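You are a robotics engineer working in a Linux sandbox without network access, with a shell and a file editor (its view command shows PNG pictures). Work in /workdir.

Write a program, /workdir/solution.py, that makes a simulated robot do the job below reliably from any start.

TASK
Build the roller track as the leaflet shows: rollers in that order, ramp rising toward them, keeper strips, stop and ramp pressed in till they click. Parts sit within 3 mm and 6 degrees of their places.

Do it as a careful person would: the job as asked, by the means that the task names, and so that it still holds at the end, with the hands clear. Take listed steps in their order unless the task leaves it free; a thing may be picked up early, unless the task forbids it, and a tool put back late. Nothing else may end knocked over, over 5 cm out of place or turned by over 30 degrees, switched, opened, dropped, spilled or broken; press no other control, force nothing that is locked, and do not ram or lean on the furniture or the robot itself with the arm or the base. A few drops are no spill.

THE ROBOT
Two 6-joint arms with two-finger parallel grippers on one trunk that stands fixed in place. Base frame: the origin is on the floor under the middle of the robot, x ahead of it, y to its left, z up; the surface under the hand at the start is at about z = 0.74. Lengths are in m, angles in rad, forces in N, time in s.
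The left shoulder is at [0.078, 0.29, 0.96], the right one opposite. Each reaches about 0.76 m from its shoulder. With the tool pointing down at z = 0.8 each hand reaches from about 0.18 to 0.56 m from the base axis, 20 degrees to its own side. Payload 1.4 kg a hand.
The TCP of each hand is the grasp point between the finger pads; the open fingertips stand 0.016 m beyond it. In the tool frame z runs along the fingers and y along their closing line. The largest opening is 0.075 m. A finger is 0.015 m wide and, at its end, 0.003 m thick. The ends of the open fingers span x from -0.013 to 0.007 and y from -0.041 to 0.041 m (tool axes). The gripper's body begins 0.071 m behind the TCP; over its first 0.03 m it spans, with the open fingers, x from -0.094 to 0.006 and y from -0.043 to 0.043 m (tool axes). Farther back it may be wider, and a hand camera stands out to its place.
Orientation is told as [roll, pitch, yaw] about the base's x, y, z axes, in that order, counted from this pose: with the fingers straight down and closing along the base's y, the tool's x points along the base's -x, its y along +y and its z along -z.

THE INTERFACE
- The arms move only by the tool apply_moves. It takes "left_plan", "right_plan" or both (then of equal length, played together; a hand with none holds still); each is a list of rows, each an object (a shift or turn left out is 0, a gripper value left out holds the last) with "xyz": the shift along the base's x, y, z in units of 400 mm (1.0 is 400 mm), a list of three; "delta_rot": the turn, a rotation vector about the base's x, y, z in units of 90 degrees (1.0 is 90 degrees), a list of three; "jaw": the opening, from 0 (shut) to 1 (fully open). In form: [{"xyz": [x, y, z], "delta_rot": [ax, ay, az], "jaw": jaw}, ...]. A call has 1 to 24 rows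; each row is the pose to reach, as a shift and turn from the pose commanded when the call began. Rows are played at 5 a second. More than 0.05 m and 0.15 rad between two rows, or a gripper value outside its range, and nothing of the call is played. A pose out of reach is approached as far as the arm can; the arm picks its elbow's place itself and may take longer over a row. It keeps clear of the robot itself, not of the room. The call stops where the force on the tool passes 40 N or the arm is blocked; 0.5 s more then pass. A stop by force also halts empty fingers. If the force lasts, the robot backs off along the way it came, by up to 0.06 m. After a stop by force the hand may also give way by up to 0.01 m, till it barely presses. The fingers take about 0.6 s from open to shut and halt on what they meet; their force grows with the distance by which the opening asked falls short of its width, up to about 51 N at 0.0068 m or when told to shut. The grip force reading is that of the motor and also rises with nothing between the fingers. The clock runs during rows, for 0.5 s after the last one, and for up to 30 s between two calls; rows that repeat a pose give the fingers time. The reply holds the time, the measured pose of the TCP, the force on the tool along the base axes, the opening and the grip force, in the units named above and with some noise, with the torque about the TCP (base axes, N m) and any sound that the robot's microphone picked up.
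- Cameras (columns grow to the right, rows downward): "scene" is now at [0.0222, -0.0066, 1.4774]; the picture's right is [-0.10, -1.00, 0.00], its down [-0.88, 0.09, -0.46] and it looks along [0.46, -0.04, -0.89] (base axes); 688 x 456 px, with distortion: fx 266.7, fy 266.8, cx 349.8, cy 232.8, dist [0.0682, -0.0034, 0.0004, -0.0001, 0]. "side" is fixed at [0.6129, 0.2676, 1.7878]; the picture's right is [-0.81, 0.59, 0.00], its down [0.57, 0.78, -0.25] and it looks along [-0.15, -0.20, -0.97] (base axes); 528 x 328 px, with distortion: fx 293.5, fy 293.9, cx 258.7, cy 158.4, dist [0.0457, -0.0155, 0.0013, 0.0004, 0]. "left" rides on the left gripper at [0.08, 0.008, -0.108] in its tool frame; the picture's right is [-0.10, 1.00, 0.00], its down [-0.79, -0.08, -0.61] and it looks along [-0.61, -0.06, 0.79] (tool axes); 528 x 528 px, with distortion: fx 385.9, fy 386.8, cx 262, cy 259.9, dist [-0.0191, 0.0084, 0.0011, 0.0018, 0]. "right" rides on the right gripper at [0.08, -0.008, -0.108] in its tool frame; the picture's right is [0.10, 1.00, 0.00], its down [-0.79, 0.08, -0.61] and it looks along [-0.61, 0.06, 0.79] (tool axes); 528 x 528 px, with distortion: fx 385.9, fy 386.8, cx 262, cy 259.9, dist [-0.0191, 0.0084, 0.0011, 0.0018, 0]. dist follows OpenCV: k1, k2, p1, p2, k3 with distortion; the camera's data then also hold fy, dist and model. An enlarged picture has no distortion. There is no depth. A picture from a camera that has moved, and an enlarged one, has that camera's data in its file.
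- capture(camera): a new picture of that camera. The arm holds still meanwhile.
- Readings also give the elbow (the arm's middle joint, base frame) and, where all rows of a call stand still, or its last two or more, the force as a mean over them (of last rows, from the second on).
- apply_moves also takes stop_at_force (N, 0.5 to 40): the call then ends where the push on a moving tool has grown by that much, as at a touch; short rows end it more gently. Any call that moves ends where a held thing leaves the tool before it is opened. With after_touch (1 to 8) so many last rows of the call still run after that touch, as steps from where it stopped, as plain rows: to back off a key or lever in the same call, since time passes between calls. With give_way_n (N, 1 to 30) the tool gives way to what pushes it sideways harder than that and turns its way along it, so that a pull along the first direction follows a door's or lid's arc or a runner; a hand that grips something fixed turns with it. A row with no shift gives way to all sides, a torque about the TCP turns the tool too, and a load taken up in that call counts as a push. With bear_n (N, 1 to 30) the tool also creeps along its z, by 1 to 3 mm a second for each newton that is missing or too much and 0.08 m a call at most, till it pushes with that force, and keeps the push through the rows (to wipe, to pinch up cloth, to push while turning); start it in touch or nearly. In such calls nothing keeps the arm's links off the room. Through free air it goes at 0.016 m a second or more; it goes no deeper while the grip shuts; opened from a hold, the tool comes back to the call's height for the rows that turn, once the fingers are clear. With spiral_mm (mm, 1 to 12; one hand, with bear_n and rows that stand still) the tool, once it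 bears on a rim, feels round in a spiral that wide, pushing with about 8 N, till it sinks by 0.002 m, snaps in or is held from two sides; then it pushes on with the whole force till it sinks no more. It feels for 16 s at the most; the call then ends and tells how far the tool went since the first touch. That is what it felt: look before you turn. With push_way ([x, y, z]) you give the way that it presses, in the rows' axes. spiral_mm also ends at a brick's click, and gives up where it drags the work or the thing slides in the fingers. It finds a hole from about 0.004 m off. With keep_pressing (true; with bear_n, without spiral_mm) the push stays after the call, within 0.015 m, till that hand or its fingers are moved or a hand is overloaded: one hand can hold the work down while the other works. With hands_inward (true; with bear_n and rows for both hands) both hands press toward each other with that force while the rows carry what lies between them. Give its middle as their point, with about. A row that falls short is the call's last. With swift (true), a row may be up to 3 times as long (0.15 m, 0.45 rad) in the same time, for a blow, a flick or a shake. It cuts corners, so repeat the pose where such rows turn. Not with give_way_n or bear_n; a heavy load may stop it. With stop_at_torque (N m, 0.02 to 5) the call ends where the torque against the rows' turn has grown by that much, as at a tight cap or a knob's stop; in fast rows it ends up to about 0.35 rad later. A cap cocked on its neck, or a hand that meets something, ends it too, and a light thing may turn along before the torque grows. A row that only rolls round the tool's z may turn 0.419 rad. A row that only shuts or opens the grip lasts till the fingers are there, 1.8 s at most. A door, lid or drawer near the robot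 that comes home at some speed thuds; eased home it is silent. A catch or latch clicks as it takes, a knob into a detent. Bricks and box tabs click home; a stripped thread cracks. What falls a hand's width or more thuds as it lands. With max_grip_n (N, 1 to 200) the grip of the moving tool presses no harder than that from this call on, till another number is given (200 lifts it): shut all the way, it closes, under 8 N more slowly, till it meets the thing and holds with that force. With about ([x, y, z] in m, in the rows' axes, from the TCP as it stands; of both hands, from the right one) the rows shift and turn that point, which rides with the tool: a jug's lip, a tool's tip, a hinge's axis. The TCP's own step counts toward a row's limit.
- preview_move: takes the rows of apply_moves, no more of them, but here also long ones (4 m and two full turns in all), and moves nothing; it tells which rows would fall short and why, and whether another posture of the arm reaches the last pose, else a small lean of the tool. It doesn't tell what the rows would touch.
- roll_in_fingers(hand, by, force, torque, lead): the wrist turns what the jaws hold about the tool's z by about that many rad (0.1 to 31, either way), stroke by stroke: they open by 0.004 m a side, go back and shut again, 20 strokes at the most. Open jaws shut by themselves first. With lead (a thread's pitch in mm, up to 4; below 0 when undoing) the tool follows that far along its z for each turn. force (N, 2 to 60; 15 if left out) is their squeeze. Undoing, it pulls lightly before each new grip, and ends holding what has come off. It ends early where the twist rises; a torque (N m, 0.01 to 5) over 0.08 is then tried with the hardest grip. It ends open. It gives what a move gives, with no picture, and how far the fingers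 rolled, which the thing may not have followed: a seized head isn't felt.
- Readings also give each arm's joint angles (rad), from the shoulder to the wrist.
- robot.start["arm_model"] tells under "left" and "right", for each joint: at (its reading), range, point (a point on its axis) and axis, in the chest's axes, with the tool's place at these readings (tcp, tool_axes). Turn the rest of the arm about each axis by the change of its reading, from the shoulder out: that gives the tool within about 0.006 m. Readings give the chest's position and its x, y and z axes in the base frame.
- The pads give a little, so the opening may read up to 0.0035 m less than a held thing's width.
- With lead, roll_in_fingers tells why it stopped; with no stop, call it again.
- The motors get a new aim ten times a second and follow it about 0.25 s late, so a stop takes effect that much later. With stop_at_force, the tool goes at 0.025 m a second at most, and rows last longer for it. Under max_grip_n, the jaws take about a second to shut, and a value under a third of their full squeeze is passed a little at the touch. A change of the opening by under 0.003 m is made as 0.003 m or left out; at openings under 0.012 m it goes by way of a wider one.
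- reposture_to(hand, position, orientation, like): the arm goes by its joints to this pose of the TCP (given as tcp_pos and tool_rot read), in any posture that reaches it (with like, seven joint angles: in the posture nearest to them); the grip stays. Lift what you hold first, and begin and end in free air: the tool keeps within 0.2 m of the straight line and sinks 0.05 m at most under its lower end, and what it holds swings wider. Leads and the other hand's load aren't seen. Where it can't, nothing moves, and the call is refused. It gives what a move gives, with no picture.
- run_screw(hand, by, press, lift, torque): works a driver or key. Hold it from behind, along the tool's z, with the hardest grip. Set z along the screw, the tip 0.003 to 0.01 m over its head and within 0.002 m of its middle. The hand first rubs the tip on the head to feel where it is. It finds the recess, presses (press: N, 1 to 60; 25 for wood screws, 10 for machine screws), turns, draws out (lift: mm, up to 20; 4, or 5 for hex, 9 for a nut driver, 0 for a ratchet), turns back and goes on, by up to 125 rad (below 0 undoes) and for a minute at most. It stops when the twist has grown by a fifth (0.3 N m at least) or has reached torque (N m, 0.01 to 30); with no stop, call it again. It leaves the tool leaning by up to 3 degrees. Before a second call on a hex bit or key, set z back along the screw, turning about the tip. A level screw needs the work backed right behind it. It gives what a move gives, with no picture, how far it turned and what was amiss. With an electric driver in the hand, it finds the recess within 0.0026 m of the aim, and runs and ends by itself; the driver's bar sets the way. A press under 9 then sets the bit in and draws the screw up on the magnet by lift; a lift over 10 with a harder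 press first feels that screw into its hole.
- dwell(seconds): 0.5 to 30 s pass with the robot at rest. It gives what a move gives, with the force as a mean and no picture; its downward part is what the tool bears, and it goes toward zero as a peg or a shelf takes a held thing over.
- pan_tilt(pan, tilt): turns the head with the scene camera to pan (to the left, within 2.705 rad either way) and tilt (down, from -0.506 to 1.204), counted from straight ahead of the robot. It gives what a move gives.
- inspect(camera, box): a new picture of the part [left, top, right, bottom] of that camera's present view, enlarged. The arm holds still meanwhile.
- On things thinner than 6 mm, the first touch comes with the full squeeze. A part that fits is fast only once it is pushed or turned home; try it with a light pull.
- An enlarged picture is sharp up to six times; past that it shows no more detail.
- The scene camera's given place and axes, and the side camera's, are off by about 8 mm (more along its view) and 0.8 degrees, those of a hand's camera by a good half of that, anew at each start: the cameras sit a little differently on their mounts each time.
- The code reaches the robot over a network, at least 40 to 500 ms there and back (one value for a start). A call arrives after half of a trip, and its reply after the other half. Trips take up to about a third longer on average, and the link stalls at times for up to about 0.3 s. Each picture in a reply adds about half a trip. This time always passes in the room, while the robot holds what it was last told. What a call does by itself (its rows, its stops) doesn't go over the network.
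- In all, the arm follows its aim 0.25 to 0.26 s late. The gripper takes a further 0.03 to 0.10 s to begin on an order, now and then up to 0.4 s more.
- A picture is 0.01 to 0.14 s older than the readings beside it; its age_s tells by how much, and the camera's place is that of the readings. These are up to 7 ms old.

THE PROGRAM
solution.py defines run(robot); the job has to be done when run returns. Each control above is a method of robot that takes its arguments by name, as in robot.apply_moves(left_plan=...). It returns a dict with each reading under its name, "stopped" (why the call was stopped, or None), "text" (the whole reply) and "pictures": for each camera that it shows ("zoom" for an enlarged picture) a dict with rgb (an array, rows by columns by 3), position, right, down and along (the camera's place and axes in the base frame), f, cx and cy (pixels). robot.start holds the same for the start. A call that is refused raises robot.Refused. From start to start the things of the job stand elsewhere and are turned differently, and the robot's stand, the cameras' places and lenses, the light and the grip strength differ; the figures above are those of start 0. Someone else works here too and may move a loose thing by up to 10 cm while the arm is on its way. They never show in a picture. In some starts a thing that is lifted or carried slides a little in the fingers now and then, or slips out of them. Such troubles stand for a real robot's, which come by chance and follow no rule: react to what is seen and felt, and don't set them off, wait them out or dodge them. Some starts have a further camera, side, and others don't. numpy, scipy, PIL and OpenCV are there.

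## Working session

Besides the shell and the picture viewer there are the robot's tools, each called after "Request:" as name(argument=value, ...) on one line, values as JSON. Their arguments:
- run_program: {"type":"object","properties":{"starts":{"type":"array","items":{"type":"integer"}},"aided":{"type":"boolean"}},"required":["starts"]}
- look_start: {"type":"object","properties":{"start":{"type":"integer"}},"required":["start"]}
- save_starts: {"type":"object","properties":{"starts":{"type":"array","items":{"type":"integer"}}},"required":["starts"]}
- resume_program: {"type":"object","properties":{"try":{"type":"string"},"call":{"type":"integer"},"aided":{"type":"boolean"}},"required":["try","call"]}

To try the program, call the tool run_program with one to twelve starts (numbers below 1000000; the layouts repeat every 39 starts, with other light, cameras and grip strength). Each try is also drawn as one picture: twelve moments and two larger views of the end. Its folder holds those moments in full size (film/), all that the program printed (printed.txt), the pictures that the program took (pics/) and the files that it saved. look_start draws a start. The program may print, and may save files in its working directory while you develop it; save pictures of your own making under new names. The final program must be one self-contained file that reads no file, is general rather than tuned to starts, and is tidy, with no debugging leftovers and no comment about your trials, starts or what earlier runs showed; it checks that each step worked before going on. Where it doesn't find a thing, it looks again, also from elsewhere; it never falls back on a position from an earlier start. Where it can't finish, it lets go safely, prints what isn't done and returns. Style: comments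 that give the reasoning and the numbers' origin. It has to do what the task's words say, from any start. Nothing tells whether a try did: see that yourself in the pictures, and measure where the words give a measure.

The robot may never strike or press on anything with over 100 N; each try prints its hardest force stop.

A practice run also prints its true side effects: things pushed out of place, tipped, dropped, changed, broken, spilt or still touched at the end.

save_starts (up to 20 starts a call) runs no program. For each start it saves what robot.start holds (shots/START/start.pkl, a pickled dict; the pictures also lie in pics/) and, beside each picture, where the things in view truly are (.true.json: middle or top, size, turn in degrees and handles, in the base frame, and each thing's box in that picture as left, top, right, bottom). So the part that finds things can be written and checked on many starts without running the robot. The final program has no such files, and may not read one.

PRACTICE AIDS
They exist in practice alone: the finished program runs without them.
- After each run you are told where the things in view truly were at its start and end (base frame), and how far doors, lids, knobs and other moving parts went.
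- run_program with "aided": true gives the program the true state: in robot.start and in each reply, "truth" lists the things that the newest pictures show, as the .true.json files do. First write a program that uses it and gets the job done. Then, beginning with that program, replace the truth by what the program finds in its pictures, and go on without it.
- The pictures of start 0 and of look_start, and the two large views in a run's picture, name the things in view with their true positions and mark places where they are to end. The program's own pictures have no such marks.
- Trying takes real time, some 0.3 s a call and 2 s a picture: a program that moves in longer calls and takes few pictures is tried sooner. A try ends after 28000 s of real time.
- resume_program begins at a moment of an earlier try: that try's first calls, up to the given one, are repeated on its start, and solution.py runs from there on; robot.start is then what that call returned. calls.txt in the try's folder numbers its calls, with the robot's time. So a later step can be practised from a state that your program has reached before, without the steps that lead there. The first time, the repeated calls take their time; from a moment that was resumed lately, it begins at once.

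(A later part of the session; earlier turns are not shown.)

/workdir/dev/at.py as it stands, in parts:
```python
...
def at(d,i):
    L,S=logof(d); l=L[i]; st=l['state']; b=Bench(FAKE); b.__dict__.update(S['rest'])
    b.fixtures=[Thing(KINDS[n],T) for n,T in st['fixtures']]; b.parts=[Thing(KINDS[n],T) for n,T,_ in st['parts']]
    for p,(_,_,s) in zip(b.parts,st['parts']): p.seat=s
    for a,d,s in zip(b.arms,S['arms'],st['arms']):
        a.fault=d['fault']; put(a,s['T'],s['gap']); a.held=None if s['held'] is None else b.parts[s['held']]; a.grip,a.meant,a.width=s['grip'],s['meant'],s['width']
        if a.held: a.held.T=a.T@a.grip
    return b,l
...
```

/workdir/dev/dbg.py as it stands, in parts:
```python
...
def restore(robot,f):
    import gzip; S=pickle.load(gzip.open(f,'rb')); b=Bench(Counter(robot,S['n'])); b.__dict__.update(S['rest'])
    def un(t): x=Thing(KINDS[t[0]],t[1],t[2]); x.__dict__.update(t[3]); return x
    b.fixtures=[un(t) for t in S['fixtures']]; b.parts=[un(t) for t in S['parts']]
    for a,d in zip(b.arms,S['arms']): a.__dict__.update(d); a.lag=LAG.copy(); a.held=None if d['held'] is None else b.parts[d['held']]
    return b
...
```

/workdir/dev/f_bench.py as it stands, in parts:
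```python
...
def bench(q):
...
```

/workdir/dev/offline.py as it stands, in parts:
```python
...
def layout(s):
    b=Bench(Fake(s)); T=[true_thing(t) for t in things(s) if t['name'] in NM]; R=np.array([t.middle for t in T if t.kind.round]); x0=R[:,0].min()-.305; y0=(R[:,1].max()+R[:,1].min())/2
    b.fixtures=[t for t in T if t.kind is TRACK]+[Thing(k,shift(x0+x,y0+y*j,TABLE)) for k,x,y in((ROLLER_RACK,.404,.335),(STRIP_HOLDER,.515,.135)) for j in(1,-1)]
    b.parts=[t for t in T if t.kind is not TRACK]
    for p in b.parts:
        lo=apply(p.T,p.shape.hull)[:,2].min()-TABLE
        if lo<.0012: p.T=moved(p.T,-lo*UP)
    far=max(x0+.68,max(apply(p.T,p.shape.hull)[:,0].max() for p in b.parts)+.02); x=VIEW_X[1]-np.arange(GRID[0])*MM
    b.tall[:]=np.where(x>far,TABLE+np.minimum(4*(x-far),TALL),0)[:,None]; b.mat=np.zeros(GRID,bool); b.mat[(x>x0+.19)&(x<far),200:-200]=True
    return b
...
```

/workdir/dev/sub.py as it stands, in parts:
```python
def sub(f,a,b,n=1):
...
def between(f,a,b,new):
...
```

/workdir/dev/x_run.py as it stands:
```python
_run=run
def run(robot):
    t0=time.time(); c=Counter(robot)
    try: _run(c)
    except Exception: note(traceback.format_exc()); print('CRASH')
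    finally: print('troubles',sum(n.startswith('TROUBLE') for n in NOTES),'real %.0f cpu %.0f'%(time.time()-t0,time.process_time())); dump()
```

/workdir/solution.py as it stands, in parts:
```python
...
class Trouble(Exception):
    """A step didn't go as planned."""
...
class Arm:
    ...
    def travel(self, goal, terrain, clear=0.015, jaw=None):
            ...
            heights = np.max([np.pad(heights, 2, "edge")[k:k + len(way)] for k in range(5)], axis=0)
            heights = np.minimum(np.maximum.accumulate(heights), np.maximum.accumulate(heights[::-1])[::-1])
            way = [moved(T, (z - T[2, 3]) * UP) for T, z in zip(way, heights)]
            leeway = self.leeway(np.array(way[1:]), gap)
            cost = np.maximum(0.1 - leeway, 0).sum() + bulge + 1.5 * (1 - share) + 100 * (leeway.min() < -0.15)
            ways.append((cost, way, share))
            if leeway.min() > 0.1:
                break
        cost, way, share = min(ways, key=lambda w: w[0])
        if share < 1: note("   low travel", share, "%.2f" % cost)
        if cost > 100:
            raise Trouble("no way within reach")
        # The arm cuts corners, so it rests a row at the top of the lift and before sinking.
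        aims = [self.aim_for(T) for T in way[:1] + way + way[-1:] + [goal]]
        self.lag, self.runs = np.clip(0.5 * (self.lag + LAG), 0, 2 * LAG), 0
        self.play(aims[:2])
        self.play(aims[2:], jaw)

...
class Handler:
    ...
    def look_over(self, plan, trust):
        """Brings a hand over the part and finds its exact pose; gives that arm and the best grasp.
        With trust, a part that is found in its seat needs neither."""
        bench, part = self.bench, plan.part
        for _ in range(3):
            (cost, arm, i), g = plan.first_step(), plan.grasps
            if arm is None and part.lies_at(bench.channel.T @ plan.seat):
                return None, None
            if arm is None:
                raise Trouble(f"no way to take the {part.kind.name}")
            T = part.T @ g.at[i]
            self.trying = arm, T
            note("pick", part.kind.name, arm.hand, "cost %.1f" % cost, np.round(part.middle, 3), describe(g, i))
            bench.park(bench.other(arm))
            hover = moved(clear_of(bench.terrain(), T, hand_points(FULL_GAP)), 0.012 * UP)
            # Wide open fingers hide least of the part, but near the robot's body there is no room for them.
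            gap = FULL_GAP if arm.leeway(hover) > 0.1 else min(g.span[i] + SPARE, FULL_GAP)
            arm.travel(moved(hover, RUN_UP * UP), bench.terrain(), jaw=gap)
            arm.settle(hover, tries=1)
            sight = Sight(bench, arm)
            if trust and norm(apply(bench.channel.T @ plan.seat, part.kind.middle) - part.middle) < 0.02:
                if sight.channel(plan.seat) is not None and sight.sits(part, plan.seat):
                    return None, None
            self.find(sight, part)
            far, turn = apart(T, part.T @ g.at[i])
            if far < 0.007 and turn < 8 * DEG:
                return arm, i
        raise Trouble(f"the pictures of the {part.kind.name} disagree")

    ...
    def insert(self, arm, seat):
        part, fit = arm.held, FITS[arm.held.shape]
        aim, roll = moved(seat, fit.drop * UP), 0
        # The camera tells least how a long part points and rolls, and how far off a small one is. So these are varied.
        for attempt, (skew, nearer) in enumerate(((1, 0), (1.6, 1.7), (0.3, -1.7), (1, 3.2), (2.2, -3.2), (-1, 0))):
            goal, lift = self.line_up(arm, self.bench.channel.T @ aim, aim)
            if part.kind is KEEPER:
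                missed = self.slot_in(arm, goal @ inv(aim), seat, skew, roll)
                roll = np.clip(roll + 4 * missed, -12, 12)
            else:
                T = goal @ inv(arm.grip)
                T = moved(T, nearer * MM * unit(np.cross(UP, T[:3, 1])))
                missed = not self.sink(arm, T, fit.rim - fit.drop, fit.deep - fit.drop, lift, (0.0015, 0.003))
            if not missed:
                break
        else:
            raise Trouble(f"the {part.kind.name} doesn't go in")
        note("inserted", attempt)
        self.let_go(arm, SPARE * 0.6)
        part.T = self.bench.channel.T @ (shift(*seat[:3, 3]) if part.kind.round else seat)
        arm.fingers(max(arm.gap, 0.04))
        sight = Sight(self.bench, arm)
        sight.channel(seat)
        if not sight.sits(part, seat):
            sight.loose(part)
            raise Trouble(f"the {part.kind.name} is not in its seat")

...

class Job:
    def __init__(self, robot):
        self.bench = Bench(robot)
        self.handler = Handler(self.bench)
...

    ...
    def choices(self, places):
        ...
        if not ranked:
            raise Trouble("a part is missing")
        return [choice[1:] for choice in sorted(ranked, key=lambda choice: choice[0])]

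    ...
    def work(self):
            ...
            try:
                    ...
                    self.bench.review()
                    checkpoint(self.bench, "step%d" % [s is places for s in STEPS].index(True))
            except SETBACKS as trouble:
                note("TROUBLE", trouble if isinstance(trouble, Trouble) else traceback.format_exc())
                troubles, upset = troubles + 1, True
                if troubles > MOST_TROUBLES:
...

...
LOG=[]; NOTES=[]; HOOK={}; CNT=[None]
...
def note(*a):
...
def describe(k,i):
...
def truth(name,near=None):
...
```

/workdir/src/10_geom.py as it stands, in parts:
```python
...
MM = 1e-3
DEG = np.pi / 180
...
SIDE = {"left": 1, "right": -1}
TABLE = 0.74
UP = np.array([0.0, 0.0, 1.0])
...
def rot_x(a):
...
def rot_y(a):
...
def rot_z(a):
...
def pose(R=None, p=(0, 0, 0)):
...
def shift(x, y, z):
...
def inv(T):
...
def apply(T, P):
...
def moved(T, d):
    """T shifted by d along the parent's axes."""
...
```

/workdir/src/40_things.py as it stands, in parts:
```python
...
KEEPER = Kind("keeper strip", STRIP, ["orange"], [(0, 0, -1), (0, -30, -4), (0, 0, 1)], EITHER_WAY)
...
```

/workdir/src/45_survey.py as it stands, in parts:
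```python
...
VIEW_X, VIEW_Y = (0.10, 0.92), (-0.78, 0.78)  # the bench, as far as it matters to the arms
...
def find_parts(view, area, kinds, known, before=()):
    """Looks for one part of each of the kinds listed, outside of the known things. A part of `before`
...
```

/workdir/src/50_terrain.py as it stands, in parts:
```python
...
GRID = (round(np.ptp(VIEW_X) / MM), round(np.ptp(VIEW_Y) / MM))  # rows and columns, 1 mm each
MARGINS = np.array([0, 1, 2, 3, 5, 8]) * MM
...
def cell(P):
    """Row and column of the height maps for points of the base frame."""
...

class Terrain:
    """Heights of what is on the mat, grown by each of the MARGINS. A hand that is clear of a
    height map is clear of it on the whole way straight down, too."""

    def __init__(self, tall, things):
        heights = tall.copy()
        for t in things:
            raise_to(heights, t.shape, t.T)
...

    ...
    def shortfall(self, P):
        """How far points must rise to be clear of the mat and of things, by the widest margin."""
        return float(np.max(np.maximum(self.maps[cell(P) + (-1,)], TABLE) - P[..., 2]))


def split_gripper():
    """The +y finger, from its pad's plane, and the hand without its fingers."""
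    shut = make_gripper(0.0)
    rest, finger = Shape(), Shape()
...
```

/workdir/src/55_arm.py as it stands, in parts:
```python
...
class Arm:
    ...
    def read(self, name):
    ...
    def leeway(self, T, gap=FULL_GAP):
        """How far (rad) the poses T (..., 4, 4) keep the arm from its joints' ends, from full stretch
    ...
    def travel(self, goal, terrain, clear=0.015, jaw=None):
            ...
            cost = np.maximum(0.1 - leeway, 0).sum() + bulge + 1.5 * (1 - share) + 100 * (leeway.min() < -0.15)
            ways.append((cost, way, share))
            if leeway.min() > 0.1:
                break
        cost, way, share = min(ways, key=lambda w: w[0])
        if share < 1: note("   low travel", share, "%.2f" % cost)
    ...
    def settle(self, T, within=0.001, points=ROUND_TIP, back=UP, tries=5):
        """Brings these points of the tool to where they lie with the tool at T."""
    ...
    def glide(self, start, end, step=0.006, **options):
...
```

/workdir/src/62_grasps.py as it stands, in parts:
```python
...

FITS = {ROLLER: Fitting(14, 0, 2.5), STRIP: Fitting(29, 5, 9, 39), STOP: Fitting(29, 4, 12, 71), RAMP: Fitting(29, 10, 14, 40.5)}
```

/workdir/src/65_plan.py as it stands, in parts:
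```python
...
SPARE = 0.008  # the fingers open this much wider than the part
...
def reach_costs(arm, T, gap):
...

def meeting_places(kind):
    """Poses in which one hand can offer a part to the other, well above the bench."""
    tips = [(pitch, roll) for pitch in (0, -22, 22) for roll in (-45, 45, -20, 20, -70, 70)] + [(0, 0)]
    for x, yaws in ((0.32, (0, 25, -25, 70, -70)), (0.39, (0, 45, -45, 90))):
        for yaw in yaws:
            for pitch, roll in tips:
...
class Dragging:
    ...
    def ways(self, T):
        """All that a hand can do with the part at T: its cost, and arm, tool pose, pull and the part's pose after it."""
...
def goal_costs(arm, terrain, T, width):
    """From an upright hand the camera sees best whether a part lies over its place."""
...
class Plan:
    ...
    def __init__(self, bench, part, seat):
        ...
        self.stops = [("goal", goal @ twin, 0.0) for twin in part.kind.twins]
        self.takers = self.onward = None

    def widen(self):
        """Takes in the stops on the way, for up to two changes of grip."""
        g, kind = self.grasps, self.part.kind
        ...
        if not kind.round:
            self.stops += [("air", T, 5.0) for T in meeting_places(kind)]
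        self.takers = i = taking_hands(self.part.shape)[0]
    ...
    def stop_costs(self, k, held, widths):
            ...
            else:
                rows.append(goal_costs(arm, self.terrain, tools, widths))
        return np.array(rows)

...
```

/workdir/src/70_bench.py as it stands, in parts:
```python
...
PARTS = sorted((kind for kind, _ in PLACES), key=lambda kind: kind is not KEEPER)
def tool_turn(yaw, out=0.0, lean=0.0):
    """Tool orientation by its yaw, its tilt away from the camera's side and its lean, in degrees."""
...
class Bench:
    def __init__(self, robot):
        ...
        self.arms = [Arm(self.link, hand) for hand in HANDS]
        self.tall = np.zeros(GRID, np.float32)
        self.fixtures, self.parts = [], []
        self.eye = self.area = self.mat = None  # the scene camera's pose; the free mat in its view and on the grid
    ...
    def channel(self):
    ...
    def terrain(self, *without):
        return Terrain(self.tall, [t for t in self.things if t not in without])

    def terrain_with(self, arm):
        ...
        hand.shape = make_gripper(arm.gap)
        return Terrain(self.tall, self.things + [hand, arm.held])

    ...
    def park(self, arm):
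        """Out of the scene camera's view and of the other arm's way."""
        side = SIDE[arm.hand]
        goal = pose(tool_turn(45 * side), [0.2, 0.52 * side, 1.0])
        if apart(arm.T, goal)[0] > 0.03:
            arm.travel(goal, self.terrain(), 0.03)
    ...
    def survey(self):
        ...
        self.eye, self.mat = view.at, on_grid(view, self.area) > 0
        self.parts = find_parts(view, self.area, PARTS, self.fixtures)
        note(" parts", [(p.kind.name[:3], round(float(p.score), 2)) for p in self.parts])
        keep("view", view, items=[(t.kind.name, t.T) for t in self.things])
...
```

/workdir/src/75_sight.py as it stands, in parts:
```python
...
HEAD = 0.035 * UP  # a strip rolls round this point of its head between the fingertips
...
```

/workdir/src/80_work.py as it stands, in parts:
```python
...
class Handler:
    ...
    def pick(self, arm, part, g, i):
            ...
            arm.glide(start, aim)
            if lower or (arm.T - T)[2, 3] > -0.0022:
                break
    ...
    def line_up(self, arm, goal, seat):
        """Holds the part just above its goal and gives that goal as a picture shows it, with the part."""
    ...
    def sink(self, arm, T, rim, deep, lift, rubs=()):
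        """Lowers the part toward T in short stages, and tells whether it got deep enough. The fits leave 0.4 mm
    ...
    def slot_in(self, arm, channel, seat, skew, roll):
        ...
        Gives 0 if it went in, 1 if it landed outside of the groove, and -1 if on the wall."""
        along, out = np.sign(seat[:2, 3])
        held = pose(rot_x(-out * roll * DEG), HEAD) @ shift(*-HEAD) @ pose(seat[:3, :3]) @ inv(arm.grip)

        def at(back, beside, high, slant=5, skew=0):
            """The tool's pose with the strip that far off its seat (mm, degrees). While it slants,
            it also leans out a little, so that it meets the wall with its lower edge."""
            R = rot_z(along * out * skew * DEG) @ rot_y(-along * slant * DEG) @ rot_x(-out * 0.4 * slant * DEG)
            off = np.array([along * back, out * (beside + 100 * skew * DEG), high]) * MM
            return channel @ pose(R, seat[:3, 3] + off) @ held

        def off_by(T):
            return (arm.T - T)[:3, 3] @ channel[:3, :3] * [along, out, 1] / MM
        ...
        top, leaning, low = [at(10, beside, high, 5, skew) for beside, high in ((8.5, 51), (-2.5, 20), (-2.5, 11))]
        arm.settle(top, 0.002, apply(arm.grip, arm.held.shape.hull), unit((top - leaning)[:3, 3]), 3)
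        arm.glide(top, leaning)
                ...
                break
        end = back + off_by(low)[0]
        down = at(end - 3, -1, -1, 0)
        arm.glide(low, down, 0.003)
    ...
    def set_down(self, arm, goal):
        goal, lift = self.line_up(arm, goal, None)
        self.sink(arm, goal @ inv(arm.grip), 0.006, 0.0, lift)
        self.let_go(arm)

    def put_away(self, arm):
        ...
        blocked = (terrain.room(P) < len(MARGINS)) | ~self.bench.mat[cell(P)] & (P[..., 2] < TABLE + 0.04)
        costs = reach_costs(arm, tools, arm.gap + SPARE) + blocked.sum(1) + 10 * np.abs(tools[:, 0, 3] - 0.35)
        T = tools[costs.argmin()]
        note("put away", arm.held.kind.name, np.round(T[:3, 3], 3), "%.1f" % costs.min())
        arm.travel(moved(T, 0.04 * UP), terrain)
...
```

```bash
cd /workdir; sed -n 350,367p runs/041_start12/notes.txt | grep -v review | cut -c1-150; cat > dev/slides.py <<'E'
# slides.py DIRS: every finished strip insertion: slide errors and outcome
import sys,re,numpy as np
def vec(l,k=0): return np.array([float(x) for x in re.findall(r'\[([^\]]*)\]',l)[k].split()])
rows=[]
for d in sys.argv[1:]:
    L=open(d+'/notes.txt').read().split('\n'); cur=None
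    for i,l in enumerate(L):
        if l.startswith('   wall'): cur=dict(slides=[],top=vec(L[i-1]) if 'settle' in L[i-1] else None)
        elif l.startswith('   slide') and cur is not None: cur['slides'].append((int(l.split()[1]),vec(l)))
        elif l.startswith('   level') and cur is not None: cur['level']=vec(l); cur['i']=i
        elif cur is not None and 'level' in cur and (l.startswith(('pressed','TROUBLE'))):
            S=np.array([v for _,v in cur['slides']]); sit=[x for x in L[cur['i']:i] if x.startswith(' sits')]
            rows.append((S[:,2].max(),d.split('/')[-1],cur['i'],cur['slides'][-1][0],S[-1],cur['level'],l[:22],sit and vec(sit[0],1))); cur=None
print(len(rows),'ok',sum(r[6].startswith('pressed True') for r in rows))
for r in sorted(rows,key=lambda r:-r[0]):
    if r[0]>5.5 or not r[6].startswith('pressed True') or r[3]<=-15: print(*r)
E
python3 dev/slides.py runs/039_start* runs/040_start* runs/041_start*
```

```text
  settle right 2 [ 0.2 -0.6 -1.8] 0.56
   wall [-4.7  0.3 17.9] [ 4.7 -0.4  2.6]
   low [-4.7  0.3 26.9] [ 4.7 -0.4  2.6]
  settle right 1 [2.9 3.1 6. ] 1.67
 held 0.87 gap 12.2 [ 0.9 -0.  -0.1 -0.  -0.6 -0. ]
   #78 held call 496
 channel 0.80 [ 0.4 -0.1 -0.4 -0.2  0.2 -0. ]
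  settle right 1 [0.3 0.6 1.3] 0.37
   wall [-0.2  3.3 -0.3] [ 3.6  0.8 -0.7]
   low [-1.4  3.1  4.1] [ 2.6 -1.3  1. ]
   slide 5 [3.2 3.7 4.6] [ 2.4 -1.7  0.2]
   slide 1 [6.6 3.4 4.3] [-0.1 -2.2  2. ]
   slide -3 [9.6 3.  5.9] [-3.6 -4.   0.9]
   level [ 2.6  5.1 13.7] [ 4.6 -0.5  3.1]
inserted 3
 channel 0.82 [-1.7 -1.1  0.2 -0.4  0.2 -0.1]
 sits keeper strip [0.79 0.37] [ 0.1  0.1  0.  -0.1 -1.4  0.1]
   #79 sits call 509
123 ok 116
14.8 041_start34 534 -15 [-1.8  2.5 14.5] [-3.   4.1 12.1] pressed False 3.6 [([0 [ 0.7  1.2  1.2  1.5 -0.9 -0. ]
8.9 039_start31 276 -11 [6.2 0.7 8.9] [ 4.1  1.2 11.7] pressed True -0.8 [([0 [ 0.5  0.7  1.8  1.5 -0.7  0.2]
7.8 041_start12 306 -7 [5.3 1.9 7.8] [5.6 3.2 6.8] pressed True -0.6 [([0 [-0.  -1.   1.2 -1.3  0.   0.2]
7.2 041_start9 471 -11 [6.4 3.5 7.2] [5.9 4.2 9.8] pressed True -0.9 [([0 [ 1.4  0.3  0.8 -0.8 -0.1  0.1]
7.1 040_start34 1069 -11 [ 6.8 -0.4  7.1] [4.3 0.8 5.2] pressed True -0.2 [([0 [-0.5  0.6  0.3  1.2  1.1  0. ]
6.8 040_start12 511 -7 [5.  0.8 2.3] [4.  1.4 3.5] pressed True -0.6 [([0 [-0.4  1.   0.8  1.5 -0.4  0.1]
6.1 039_start30 416 -7 [5.6 0.3 6.1] [4.3 1.8 4.5] pressed True 0.7 [([0. [-0.1  0.1 -0.1  0.3 -0.2 -0. ]
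6.0 040_start7 869 -11 [7.5 2.6 6. ] [6.6 0.4 3.1] pressed True 2.2 [([0. [ 0.5 -0.9  1.5 -1.   0.5  0. ]
5.9 041_start12 362 -3 [9.6 3.  5.9] [ 2.6  5.1 13.7] pressed False 3.4 [([0 [ 0.1  0.1  0.  -0.1 -1.4  0.1]
5.7 040_start23 465 -7 [5.8 0.6 5.7] [3.9 1.3 4.7] pressed True 0.1 [([0. [ 0.1  1.3  1.6  1.8  0.5 -0. ]
4.9 040_start38 470 -7 [5.8 1.4 4.9] [ 3.   3.3 10.5] TROUBLE the channel is [ 0.4  4.8  0.7  1.4 -1.3 -0.2]
3.6 040_start7 420 -15 [0.7 3.7 3.3] [-0.6  4.9  7.2] pressed False 3.5 [([0 [ 0.2 -0.6  3.1 -1.   2.7  0.2]
2.5 040_start36 887 -15 [1.2 4.2 0.4] [2.1 0.8 8.6] pressed False 4.0 [([0 [-0.3  0.8 -0.6 -0.5 -0.7 -0.6]
-0.1 039_start28 345 -15 [ 5.6  2.  -0.1] [4.3 0.6 0.9] pressed True -0.6 [([0 [0.3 0.7 1.3 1.2 0.5 0. ]
-0.4 039_start24 301 -15 [-13.9 -46.4  -0.6] [ -0.9 -46.6  10.7] TROUBLE the keeper str [ 0.5 -1.4  1.2 -0.6 -1.6 -1.1]
-0.6 039_start29 446 -7 [ 5.2  2.  -1.5] [4.5 1.6 5.7] pressed False 0.1 [([0 [ 1.5  1.2  1.4  1.2 -0.8 -0. ]
```

```bash
cd /workdir; cp -r src dev/old/src_ctx12; cat dev/sub.py; cat > /tmp/e.py <<'E'
exec(open('/workdir/dev/sub.py').read())
# --- keep loads over the mat
sub('50','''class Terrain:
    """Heights of what is on the mat, grown by each of the MARGINS. A hand that is clear of a
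    height map is clear of it on the whole way straight down, too."""

    def __init__(self, tall, things):
        heights = tall.copy()
''','''def inland_of(mat):
    """The least and the greatest x and y at which a part that slips out of the fingers would stay on the mat."""
    rows, cols = [np.flatnonzero(count >= count.max() / 2) for count in (mat.sum(1), mat.sum(0))]
    return np.array([[VIEW_X[1] - rows[-1] * MM + 0.1, VIEW_Y[1] - cols[-1] * MM + 0.1],
                     [VIEW_X[1], VIEW_Y[1] - cols[0] * MM - 0.1]])


class Terrain:
    """Heights of what is on the mat, grown by each of the MARGINS. A hand that is clear of a
    height map is clear of it on the whole way straight down, too."""

    def __init__(self, tall, inland, things):
        self.inland, heights = inland, tall.copy()
''')
sub('50','''        return float(np.max(np.maximum(self.maps[cell(P) + (-1,)], TABLE) - P[..., 2]))
''','''        return float(np.max(np.maximum(self.maps[cell(P) + (-1,)], TABLE) - P[..., 2]))

    def overhang(self, P):
        """How much too near the mat's edge each point is."""
        return np.abs(P[..., :2] - np.clip(P[..., :2], *self.inland)).max(-1)
''')
sub('70','''        self.tall = np.zeros(GRID, np.float32)
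''','''        self.tall, self.inland = np.zeros(GRID, np.float32), np.c_[VIEW_X, VIEW_Y]
''')
sub('70','Terrain(self.tall, [t','Terrain(self.tall, self.inland, [t')
sub('70','Terrain(self.tall, self.things','Terrain(self.tall, self.inland, self.things')
sub('70','''        self.parts = find_parts(view, self.area, PARTS, self.fixtures)
''','''        self.inland = inland_of(self.mat)
        self.parts = find_parts(view, self.area, PARTS, self.fixtures)
''')
sub('70','''        """Out of the scene camera's view and of the other arm's way."""
        side = SIDE[arm.hand]
        goal = pose(tool_turn(45 * side), [0.2, 0.52 * side, 1.0])
''','''        """Out of the scene camera's view and of the other arm's way; with a load, over the mat's corner."""
        side = SIDE[arm.hand]
        place = np.clip([0.2, 0.55 * side], *self.inland) if arm.held else (0.2, 0.52 * side)
        goal = pose(tool_turn(45 * side), [*place, 1.0])
''')
sub('55','''            ways.append((cost, way, share))
            if leeway.min() > 0.1:
                break
''','''            # A load comes no nearer to the mat's edge than it is at the way's ends.
            over = terrain.overhang(np.array(way) @ np.append(load.mean(0), 1)) if self.held else [0]
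            over = max(over) - max(over[0], over[-1])
            ways.append((cost + 20 * over, way, share))
            if leeway.min() > 0.1 and over < 0.01:
                break
''')
sub('65','''def meeting_places(kind):
    """Poses in which one hand can offer a part to the other, well above the bench."""''','''def meeting_places(kind, nearest):
    """Poses in which one hand can offer a part to the other, well above the mat, from that x on."""''')
sub('65','''    for x, yaws in ((0.32, (0, 25, -25, 70, -70)), (0.39, (0, 45, -45, 90))):
''','''    for x, yaws in ((max(0.32, nearest), (0, 25, -25, 70, -70)), (max(0.39, nearest + 0.02), (0, 45, -45, 90))):
''')
sub('65','meeting_places(kind)]','meeting_places(kind, self.bench.inland[0, 0])]')
sub('80','''        costs = reach_costs(arm, tools, arm.gap + SPARE) + blocked.sum(1) + 10 * np.abs(tools[:, 0, 3] - 0.35)
''','''        costs = reach_costs(arm, tools, arm.gap + SPARE) + blocked.sum(1) + 10 * np.abs(tools[:, 0, 3] - 0.35)
        costs += 30 * terrain.overhang(tools @ np.append(apply(arm.grip, arm.held.kind.middle), 1)) + np.abs(tools[:, 1, 3])
''')
# --- the strip's way in must be within reach
sub('62','''FITS = {''','''def slanted(seat, back, beside, high, slant=5, skew=0):
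    """Where a strip is on its way in, in the channel's frame: that far off its seat, and turned that much from it
    (mm, degrees). While it slants, it also leans out a little, so that it meets the wall with its lower edge."""
    along, out = np.sign(seat[:2, 3])
    R = rot_z(along * out * skew * DEG) @ rot_y(-along * slant * DEG) @ rot_x(-out * 0.4 * slant * DEG)
    return pose(R, seat[:3, 3] + np.array([along * back, out * (beside + 100 * skew * DEG), high]) * MM)


# The lower end passes the wall's top 4 mm outside of it, and lies against it before it meets the lip.
WAY_IN = (10, 8.5, 51), (10, -2.5, 20), (10, -2.5, 11)
FITS = {''')
between('80','''        along, out = np.sign(seat[:2, 3])
        held =''','''        arm.settle(top, 0.002''','''        along, out = np.sign(seat[:2, 3])
        held = pose(rot_x(-out * roll * DEG), HEAD) @ shift(*-HEAD) @ pose(seat[:3, :3]) @ inv(arm.grip)

        def at(*off):
            return channel @ slanted(seat, *off) @ held

        def off_by(T):
            return (arm.T - T)[:3, 3] @ channel[:3, :3] * [along, out, 1] / MM

        top, leaning, low = [at(*off, 5, skew) for off in WAY_IN]
''')
sub('80','''                break
        end = back''','''                break
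        else:  # no block, so no groove
            arm.glide(arm.T, top)
            return 1
        end = back''')
sub('65','''        self.takers = self.onward = None
''','''        self.takers = self.onward = None
        # From a strip's goal to where its way in begins.
        self.backward = bench.channel.T @ slanted(seat, *WAY_IN[0]) @ shift(*-seat[:3, 3]) @ inv(bench.channel.T)
''')
sub('65','''                rows.append(goal_costs(arm, self.terrain, tools, widths))
''','''                lack = np.maximum(0.03 - arm.leeway(self.backward @ tools, widths), 0) if self.part.kind is KEEPER else 0
                rows.append(goal_costs(arm, self.terrain, tools, widths) + 120 * lack)
''')
sub('80','''        goal, lift = self.line_up(arm, goal, None)
        self.sink(arm, goal @ inv(arm.grip), 0.006, 0.0, lift)
''','''        _, lift = self.line_up(arm, moved(goal, 0.012 * UP), None)
        self.sink(arm, goal @ inv(arm.grip), 0.006, 0.0, lift + 0.012)
''')
sub('80','if lower or (arm.T - T)[2, 3] > -0.0022:','if lower or (arm.T - T)[2, 3] > (-0.0015 if part.kind.round else -0.0022):')
E
python3 /tmp/e.py; sed -n '/def slot_in/,/return 0/p' src/80_work.py | head -24
sed -i 's/b.mat\[(x>x0+.19)&(x<far),200:-200\]=True/b.mat[(x>x0+.19)\&(x<far),max(0,int((VIEW_Y[1]-y0-.7)*1e3)):int((VIEW_Y[1]-y0+.7)*1e3)]=True; b.inland=inland_of(b.mat)/' dev/offline.py
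sed -i "s/b=Bench(FAKE); b.__dict__.update(S\['rest'\])/b=Bench(FAKE); b.__dict__.update(S['rest']); b.inland=inland_of(b.mat)/" dev/at.py
sed -i "s/b.__dict__.update(S\['rest'\])$/b.__dict__.update(S['rest']); b.inland=inland_of(b.mat)/" dev/dbg.py; grep -n VIEW_X src/*.py | head -3; grep -n "def apply" -A4 src/10_geom.py
```

```text
def sub(f,a,b,n=1):
    f=f if f.startswith('/') else __import__('glob').glob('/workdir/src/'+f+'*')[0] if f[0].isdigit() else '/workdir/'+f
    s=open(f).read(); assert a in s,(f,a); open(f,'w').write(s.replace(a,b) if n==0 else s.replace(a,b,n))
def between(f,a,b,new):
    f=__import__('glob').glob('/workdir/src/'+f+'*')[0]
    s=open(f).read(); i=s.index(a); j=s.index(b,i) if b else len(s); open(f,'w').write(s[:i]+new+s[j:])
    def slot_in(self, arm, channel, seat, skew, roll):
        """A strip fits between its groove's end blocks more closely than a picture can place it. So it goes in
        slanting, inner end first: down along the wall's outside, then on against the middle block, then level.
        At first its upper end is swung out by `skew` degrees, so that it is the lower one that finds the wall.
        Its web is swung inward under its head by `roll` degrees.
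        Gives 0 if it went in, 1 if it landed outside of the groove, and -1 if on the wall."""
        along, out = np.sign(seat[:2, 3])
        held = pose(rot_x(-out * roll * DEG), HEAD) @ shift(*-HEAD) @ pose(seat[:3, :3]) @ inv(arm.grip)

        def at(*off):
            return channel @ slanted(seat, *off) @ held

        def off_by(T):
            return (arm.T - T)[:3, 3] @ channel[:3, :3] * [along, out, 1] / MM

        top, leaning, low = [at(*off, 5, skew) for off in WAY_IN]
        arm.settle(top, 0.002, apply(arm.grip, arm.held.shape.hull), unit((top - leaning)[:3, 3]), 3)
        arm.glide(top, leaning)
        note("   wall", np.round(off_by(leaning), 1), arm.read("ft_force"))
        if off_by(leaning)[2] > 5 or norm(off_by(leaning)) > 15:
            note("   low", np.round(off_by(low), 1), arm.read("ft_force"))
            arm.glide(arm.T, top)
            return -1
        arm.glide(leaning, low, 0.003)
src/45_survey.py:4:VIEW_X, VIEW_Y = (0.10, 0.92), (-0.78, 0.78)  # the bench, as far as it matters to the arms
src/45_survey.py:12:    f, cx, cy = (eye[2] - TABLE) / MM, (VIEW_Y[1] - eye[1]) / MM, (VIEW_X[1] - eye[0]) / MM
src/45_survey.py:13:    size = (round(np.ptp(VIEW_Y) / MM), round(np.ptp(VIEW_X) / MM))
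59:def apply(T, P):
60-    return np.asarray(P) @ T[:3, :3].T + T[:3, 3]
61-
62-
63-def motion(v):
```

```bash
cd /workdir; cat dev/lib.py | head -20; (python3 dev/t_job.py 7 34 7 36 > /tmp/j1.txt 2>&1 &  python3 dev/t_job.py 7 1 12 35 > /tmp/j2.txt 2>&1; wait); sleep 5; cat /tmp/j1.txt /tmp/j2.txt | cut -c1-250
```

```text
import glob,pickle,sys,json
sys.path.insert(0,'/workdir/dev')
for _f in sorted(glob.glob('/workdir/src/*.py')): exec(compile(open(_f).read(),_f,'exec'))
from mont import mont
np.set_printoptions(precision=4,suppress=True,linewidth=170)
def overlay(pic,items,hiders=(),scale=1,gam=1.,step=5):
    im=cv2.resize((255*(pic.rgb/255.)**gam).astype(np.uint8),None,fx=scale,fy=scale,interpolation=cv2.INTER_CUBIC)
    for k,(sh,T) in enumerate(items):
        P,D,w,_=outline(pic,sh,T,hiders,step/scale)
        for u in pic.project(apply(T,P)):
            u=(u+.5)*scale-.5; cv2.circle(im,(int(round(u[0]*8)),int(round(u[1]*8))),5,[(255,0,255),(0,255,0),(0,255,255)][k%3],-1,cv2.LINE_AA,3)
    return im
def loadpic(f):
    p=json.load(open(f+'.json')); p['rgb']=cv2.imread(f+'.png')[...,::-1].copy(); return p
def lastrun(s): return sorted(glob.glob(f'/workdir/runs/*_start{s}'))[-1]
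def unkeep(l):
    t=l['at']; p=Picture(dict(rgb=cv2.imdecode(l['rgb'],1),f=l['f'][0],fy=l['f'][1],cx=l['c'][0],cy=l['c'][1],dist=l['dist'],position=t[:3,3],right=t[:3,0],down=t[:3,1],along=t[:3,2])); return p
KINDS={k.name:k for k in list(ROLLERS.values())+[KEEPER,CARTON_STOP,ENTRY_RAMP,TRACK,ROLLER_RACK,STRIP_HOLDER]}
== start 34
blue r [0.47 0.28] 15.6: l[w40 tip[-2 0 11] dir[ 0.17 0.  -0.98]] > rest slant 30
red ro [ 0.6 -0.38] 15.9: r[w40 tip[-4 0 11] dir[ 0.34 0.  -0.94]] > rest slant 30
white [0.6 0.28] 10.3: l[w40 tip[-4 0 11] dir[ 0.34 0.  -0.94]] > goal slant 30
keeper [0.38 0.08] 7.3: l[w38 tip[ 0 -3 19] dir[ 0. -1. 0.]] > air r[w13 tip[-52  0 30] dir[ 0. 0. -1.]] > goal slant 0
keeper [ 0.5 -0.52] 7.9: r[w38 tip[20 -1 19] dir[-0.26 -0.97 0. ]] > air l[w13 tip[-52  0 30] dir[ 0. 0. -1.]] > goal slant 0
   DRAG 10.0 keeper strip [0.69 0.07] left [ 0.67 -0.01  0.76] [ 0.66 -0.33 -0.67] [0.038 0.092 0.   ]
   DRAG 6.5 keeper strip [0.7  0.16] left [0.66 0.24 0.76] [ 0.5  -0.05 -0.87] [-0.018 -0.018  0.   ]
keeper [0.69 0.15] 14.2: l[w38 tip[60 3 19] dir[-0.71 -0.71 0. ]] > air r[w13 tip[ 0 0 30] dir[ 0.5  0.  -0.87]] > goal slant 30
   DRAG 13.7 keeper strip [ 0.72 -0.22] right [ 0.73 -0.3   0.76] [ 0.67 -0.31 -0.67] [-0.045 -0.     0.   ]
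   DRAG 10.6 keeper strip [ 0.7  -0.21] right [ 0.7  -0.13  0.76] [ 0.72  0.19 -0.67] [ 0.027 -0.065  0.   ]
keeper [ 0.7 -0.27] 18.1: r[w8 tip[40 4 34] dir[-0.5 -0.78 -0.37]] > air l[w13 tip[-52  0 32] dir[ 0.34 -0.  -0.94]] > goal slant 20
stop [ 0.4 -0.26] 7.9: r[w43 tip[ 7 0 14] dir[ 0.97 -0.  0.26]] > air l[w21 tip[ 0 -2 49] dir[-0.  -0.26 -0.97]] > goal slant 15
ramp [ 0.4 -0.09] 9.4: l[w43 tip[-6 0 12] dir[-0.97 0.  0.26]] > air r[w29 tip[ 0 0 21] dir[ 0. 0. -1.]] > goal slant 0
   94 s 
== start 7
blue r [0.47 0.38] 7.7: l[w40 tip[ 0 0 12] dir[ 0. 0. -1.]] > rest slant 20
red ro [ 0.6 -0.28] 14.9: r[w40 tip[-4 0 11] dir[ 0.34 0.  -0.94]] > rest slant 30
red ro [ 0.47 -0.28] 7.9: r[w40 tip[ 0 0 12] dir[ 0. 0. -1.]] > goal slant 30
keeper [ 0.64 -0.08] 7.9: r[w13 tip[52 0 32] dir[-0.17 0.  -0.98] lean20] > goal slant 10
   DRAG 17.7 keeper strip [0.71 0.08] left [0.73 0.16 0.76] [ 0.73 -0.15 -0.67] [-0.049  0.049  0.   ]
   DRAG 14.0 keeper strip [0.68 0.13] left [0.68 0.21 0.76] [ 0.5  -0.07 -0.87] [-0.    0.07  0.  ]
   DRAG 11.1 keeper strip [0.68 0.2 ] left [0.68 0.11 0.76] [ 0.62 -0.18 -0.77] [0.027 0.065 0.   ]
keeper [0.69 0.26] 13.7: l[w8 tip[-40  3 34] dir[ 0.26 -0.88 -0.41]] > goal slant 66
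   DRAG 4.8 keeper strip [ 0.7 -0.3] right [ 0.67 -0.38  0.76] [ 0.42 -0.27 -0.87] [-0.045 -0.     0.   ]
keeper [ 0.67 -0.3 ] 9.9: r[w38 tip[-60  2 19] dir[ 0.26 -0.96 0.07]] > air l[w13 tip[52 0 30] dir[-0.17 0.  -0.98]] > goal slant 10
stop [ 0.5 -0.38] 7.8: r[w43 tip[ 7 0 14] dir[ 0.97 -0.  0.26]] > air l[w21 tip[ 0 0 49] dir[ 0. 0. -1.]] > goal slant 0
ramp [0.39 0.26] 8.2: l[w43 tip[-6 0 16] dir[-0.97 0.  -0.26]] > air r[w29 tip[ 0 0 21] dir[ 0. 0. -1.]] > goal slant 0
   82 s 
== start 36
blue r [0.47 0.18] 8.1: l[w40 tip[ 0 0 12] dir[ 0. 0. -1.]] > rest slant 20
white [0.6 0.18] 9.3: l[w40 tip[-4 0 11] dir[ 0.34 0.  -0.94]] > rest slant 30
keeper [ 0.65 -0. ] 11.1: r[w38 tip[80 1 19] dir[-0.5 -0.87 0. ]] > air l[w13 tip[-52  0 30] dir[ 0.17 -0.  -0.98]] > goal slant 10
keeper [ 0.37 -0.28] 11.8: r[w38 tip[ 0 -3 19] dir[ 0. -1. 0.]] > air l[w13 tip[52 0 32] dir[-0.34 0.  -0.94]] > goal slant 20
keeper [0.49 0.13] 9.0: l[w38 tip[-60  0 19] dir[-0.26 -0.97 0. ]] > air r[w13 tip[ 0 0 30] dir[ 0.17 0.  -0.98]] > goal slant 10
   DRAG 14.0 keeper strip [ 0.74 -0.19] right [ 0.74 -0.27  0.76] [ 0.74  0.03 -0.67] [-0.049  0.049  0.   ]
keeper [ 0.71 -0.14] 27.2: r[w8 tip[80 4 34] dir[-0.5 -0.78 -0.37]] > air l[w13 tip[-52  0 30] dir[ 0.5 -0.  -0.87]] > air r[w13 tip[52 0 30] dir[-0.5  0.  -0.87]] > goal slant 30
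stop [ 0.37 -0.57] 7.4: r[w43 tip[ 7 0 12] dir[ 1. -0. -0.]] > air l[w21 tip[ 0 -2 49] dir[-0.  -0.26 -0.97]] > goal slant 15
ramp [0.42 0.31] 8.1: l[w43 tip[-6 0 16] dir[-0.97 0.  -0.26]] > air r[w29 tip[ 0 0 21] dir[ 0. 0. -1.]] > goal slant 0
   56 s 
== start 1
blue r [0.47 0.28] 7.1: l[w40 tip[ 0 0 12] dir[ 0. 0. -1.]] > rest slant 20
keeper [ 0.65 -0.28] 9.3: r[w38 tip[20 1 19] dir[-0.5 -0.87 0. ]] > air l[w13 tip[-52  0 30] dir[ 0. 0. -1.]] > goal slant 0
keeper [0.69 0.04] 19.5: r[w8 tip[80 6 34] dir[-0.71 -0.68 -0.18]] > air l[w13 tip[-52  0 30] dir[ 0.34 -0.  -0.94]] > goal slant 20
stop [ 0.33 -0.27] 7.0: r[w43 tip[ 7 0 12] dir[ 1. -0. -0.]] > air l[w21 tip[ 0 0 49] dir[ 0. 0. -1.]] > goal slant 0
ramp [ 0.34 -0.14] 8.1: l[w43 tip[-6 0 16] dir[-0.97 0.  -0.26]] > air r[w29 tip[ 0 0 21] dir[ 0. 0. -1.]] > goal slant 0
   48 s 
== start 12
red ro [ 0.6 -0.28] 8.6: r[w40 tip[-4 0 11] dir[ 0.34 0.  -0.94]] > goal slant 30
keeper [ 0.36 -0.09] 7.8: l[w38 tip[20 -1 19] dir[ 0.26 -0.97 0. ]] > air r[w13 tip[-52  0 30] dir[ 0. 0. -1.]] > goal slant 0
   DRAG 10.8 stop [ 0.7  -0.01] right [ 0.69 -0.01  0.77] [ 0.68  0.31 -0.67] [ 0.  -0.1  0. ]
   DRAG 7.1 stop [ 0.7  -0.11] right [ 0.69 -0.11  0.77] [ 0.62  0.18 -0.77] [ 0.01  -0.023  0.   ]
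stop [ 0.71 -0.13] 15.8: r[w43 tip[ 5 0 17] dir[ 0.71 -0.  0.71]] > rest slant 43
ramp [0.37 0.07] 8.1: r[w43 tip[-6 0 16] dir[-0.97 0.  -0.26]] > air l[w29 tip[ 0 0 21] dir[ 0. 0. -1.]] > goal slant 0
   56 s 
== start 35
keeper [ 0.3 -0.14] 7.5: r[w38 tip[-20 -3 19] dir[ 0. -1. 0.]] > air l[w13 tip[52 0 30] dir[ 0. 0. -1.]] > goal slant 0
   DRAG 7.1 keeper strip [0.67 0.1 ] left [0.67 0.18 0.76] [ 0.49 -0.09 -0.87] [-0.071  0.071  0.   ]
keeper [0.62 0.17] 10.7: l[w38 tip[-80  1 19] dir[ 0.5 -0.86 -0.12]] > air r[w13 tip[ 0 0 30] dir[ 0. 0. -1.]] > goal slant 0
   DRAG 8.5 keeper strip [ 0.63 -0.33] right [ 0.62 -0.42  0.76] [ 0.49 -0.1  -0.87] [0.045 0.    0.   ]
   DRAG 5.9 keeper strip [ 0.65 -0.34] right [ 0.62 -0.25  0.77] [ 0.3   0.17 -0.94] [ 0.    -0.045  0.   ]
keeper [ 0.66 -0.38] 11.1: r[w38 tip[40 3 19] dir[-0.5 -0.86 0.06]] > air l[w13 tip[-52  0 30] dir[ 0. 0. -1.]] > goal slant 0
stop [ 0.63 -0.15] 13.0: r[w50 tip[ 6 0 46] dir[ 0.87 -0.  -0.5 ]] > rest slant 32
ramp [0.3 0.06] 7.9: l[w43 tip[-6 0 18] dir[-1. 0. -0.]] > air r[w29 tip[ 0 0 21] dir[ 0. 0. -1.]] > goal slant 0
   74 s 
```

```bash
cd /workdir; cat > /tmp/e.py <<'E'
exec(open('/workdir/dev/sub.py').read())
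sub('55','''        if share < 1: note("   low travel", share, "%.2f" % cost)
''','')
sub('55','ways.append((cost + 20 * over, way, share))','ways.append((cost + 20 * over, way))')
sub('55','cost, way, share = min(ways','cost, way = min(ways')
sub('80','for attempt, (skew, nearer) in enumerate(((1, 0), (1.6, 1.7), (0.3, -1.7), (1, 3.2), (2.2, -3.2), (-1, 0))):','for skew, nearer in ((1, 0), (1.6, 1.7), (0.3, -1.7), (1, 3.2), (2.2, -3.2), (-1, 0)):')
sub('80','note("inserted", attempt)','note("inserted", skew, nearer)')
sub('90','''class Job:
''','''class Lost(Trouble):
    """A part is nowhere to be seen."""


class Job:
''')
sub('90','raise Trouble("a part is missing")','raise Lost("a part is missing")')
sub('90','troubles, upset = troubles + 1, True','troubles, upset = troubles + (6 if isinstance(trouble, Lost) else 1), True')
E
python3 /tmp/e.py
cat > dev/final.py <<'E'
# final.py: src without the development lines -> solution.py
import glob,re,ast,sys,builtins
out=[]
for f in sorted(glob.glob('/workdir/src/*.py')):
    for l in open(f).read().splitlines():
        if re.match(r'\s*(note\(|keep\(|LOG\[|checkpoint\()',l): continue
        out.append(l)
s='\n'.join(out).rstrip()+'\n'
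s=re.sub(r'\n{4,}','\n\n\n',s)
tree=ast.parse(s)
for w in ('note(','mmdeg','describe(','truth(','checkpoint','traceback','LOG','pickle','open('):
    for i,l in enumerate(s.split('\n')):
        if w in l: print('LEFT',i+1,l)
loads=[n.id for n in ast.walk(tree) if isinstance(n,ast.Name) and isinstance(n.ctx,ast.Load)]
attrs={n.attr for n in ast.walk(tree) if isinstance(n,ast.Attribute) and isinstance(n.ctx,ast.Load)}
for n in tree.body:
    names=[n.name] if isinstance(n,(ast.FunctionDef,ast.ClassDef)) else [a.asname or a.name for a in n.names] if isinstance(n,(ast.Import,ast.ImportFrom)) else [x.id for x in ast.walk(n) if isinstance(x,ast.Name) and isinstance(x.ctx,ast.Store)] if isinstance(n,ast.Assign) else []
    for x in names:
        if x not in loads and x!='run': print('UNUSED',x)
    if isinstance(n,ast.ClassDef):
        for m in n.body:
            if isinstance(m,ast.FunctionDef) and m.name not in attrs and not m.name.startswith('__'): print('UNUSED method',n.name,m.name)
for n in ast.walk(tree):
    if isinstance(n,ast.Attribute) and isinstance(n.ctx,ast.Store) and n.attr not in attrs: print('UNUSED attr',n.attr,n.lineno)
    if isinstance(n,ast.FunctionDef):
        L={x.id for x in ast.walk(n) if isinstance(x,ast.Name) and isinstance(x.ctx,ast.Load)}
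        S={x.id for x in ast.walk(n) if isinstance(x,ast.Name) and isinstance(x.ctx,ast.Store)}|{a.arg for a in n.args.args}
        for x in S-L-{'_','self'}: print('UNUSED local',n.name,x)
print(len(s.split('\n')),'lines;',sum(len(l)>120 for l in s.split('\n')),'over 120, longest',max(map(len,s.split('\n'))))
open(sys.argv[1] if len(sys.argv)>1 else '/workdir/solution.py','w').write(s)
E
python3 dev/final.py /tmp/final.py; cat dev/build.sh
```

```text
UNUSED _
UNUSED local bench_area x
UNUSED local bench_area h
UNUSED local next_stop arm
UNUSED local held pad
UNUSED local look_over cost
3038 lines; 44 over 120, longest 145
#!/bin/bash
# build.sh [experiment.py]: src/* (+ experiment, which may redefine run) -> solution.py
cd /workdir; cat src/*.py > solution.py
for f in "$@"; do printf '\n\n' >> solution.py; cat $f >> solution.py; done
python3 -c "import ast;ast.parse(open('solution.py').read())"
```

```bash
cd /workdir; dev/build.sh dev/dbg.py dev/x_run.py; du -sh runs; df -h . | tail -1
```

```text
13G	runs
/dev/vda        252G   15G   68G  18% /
```

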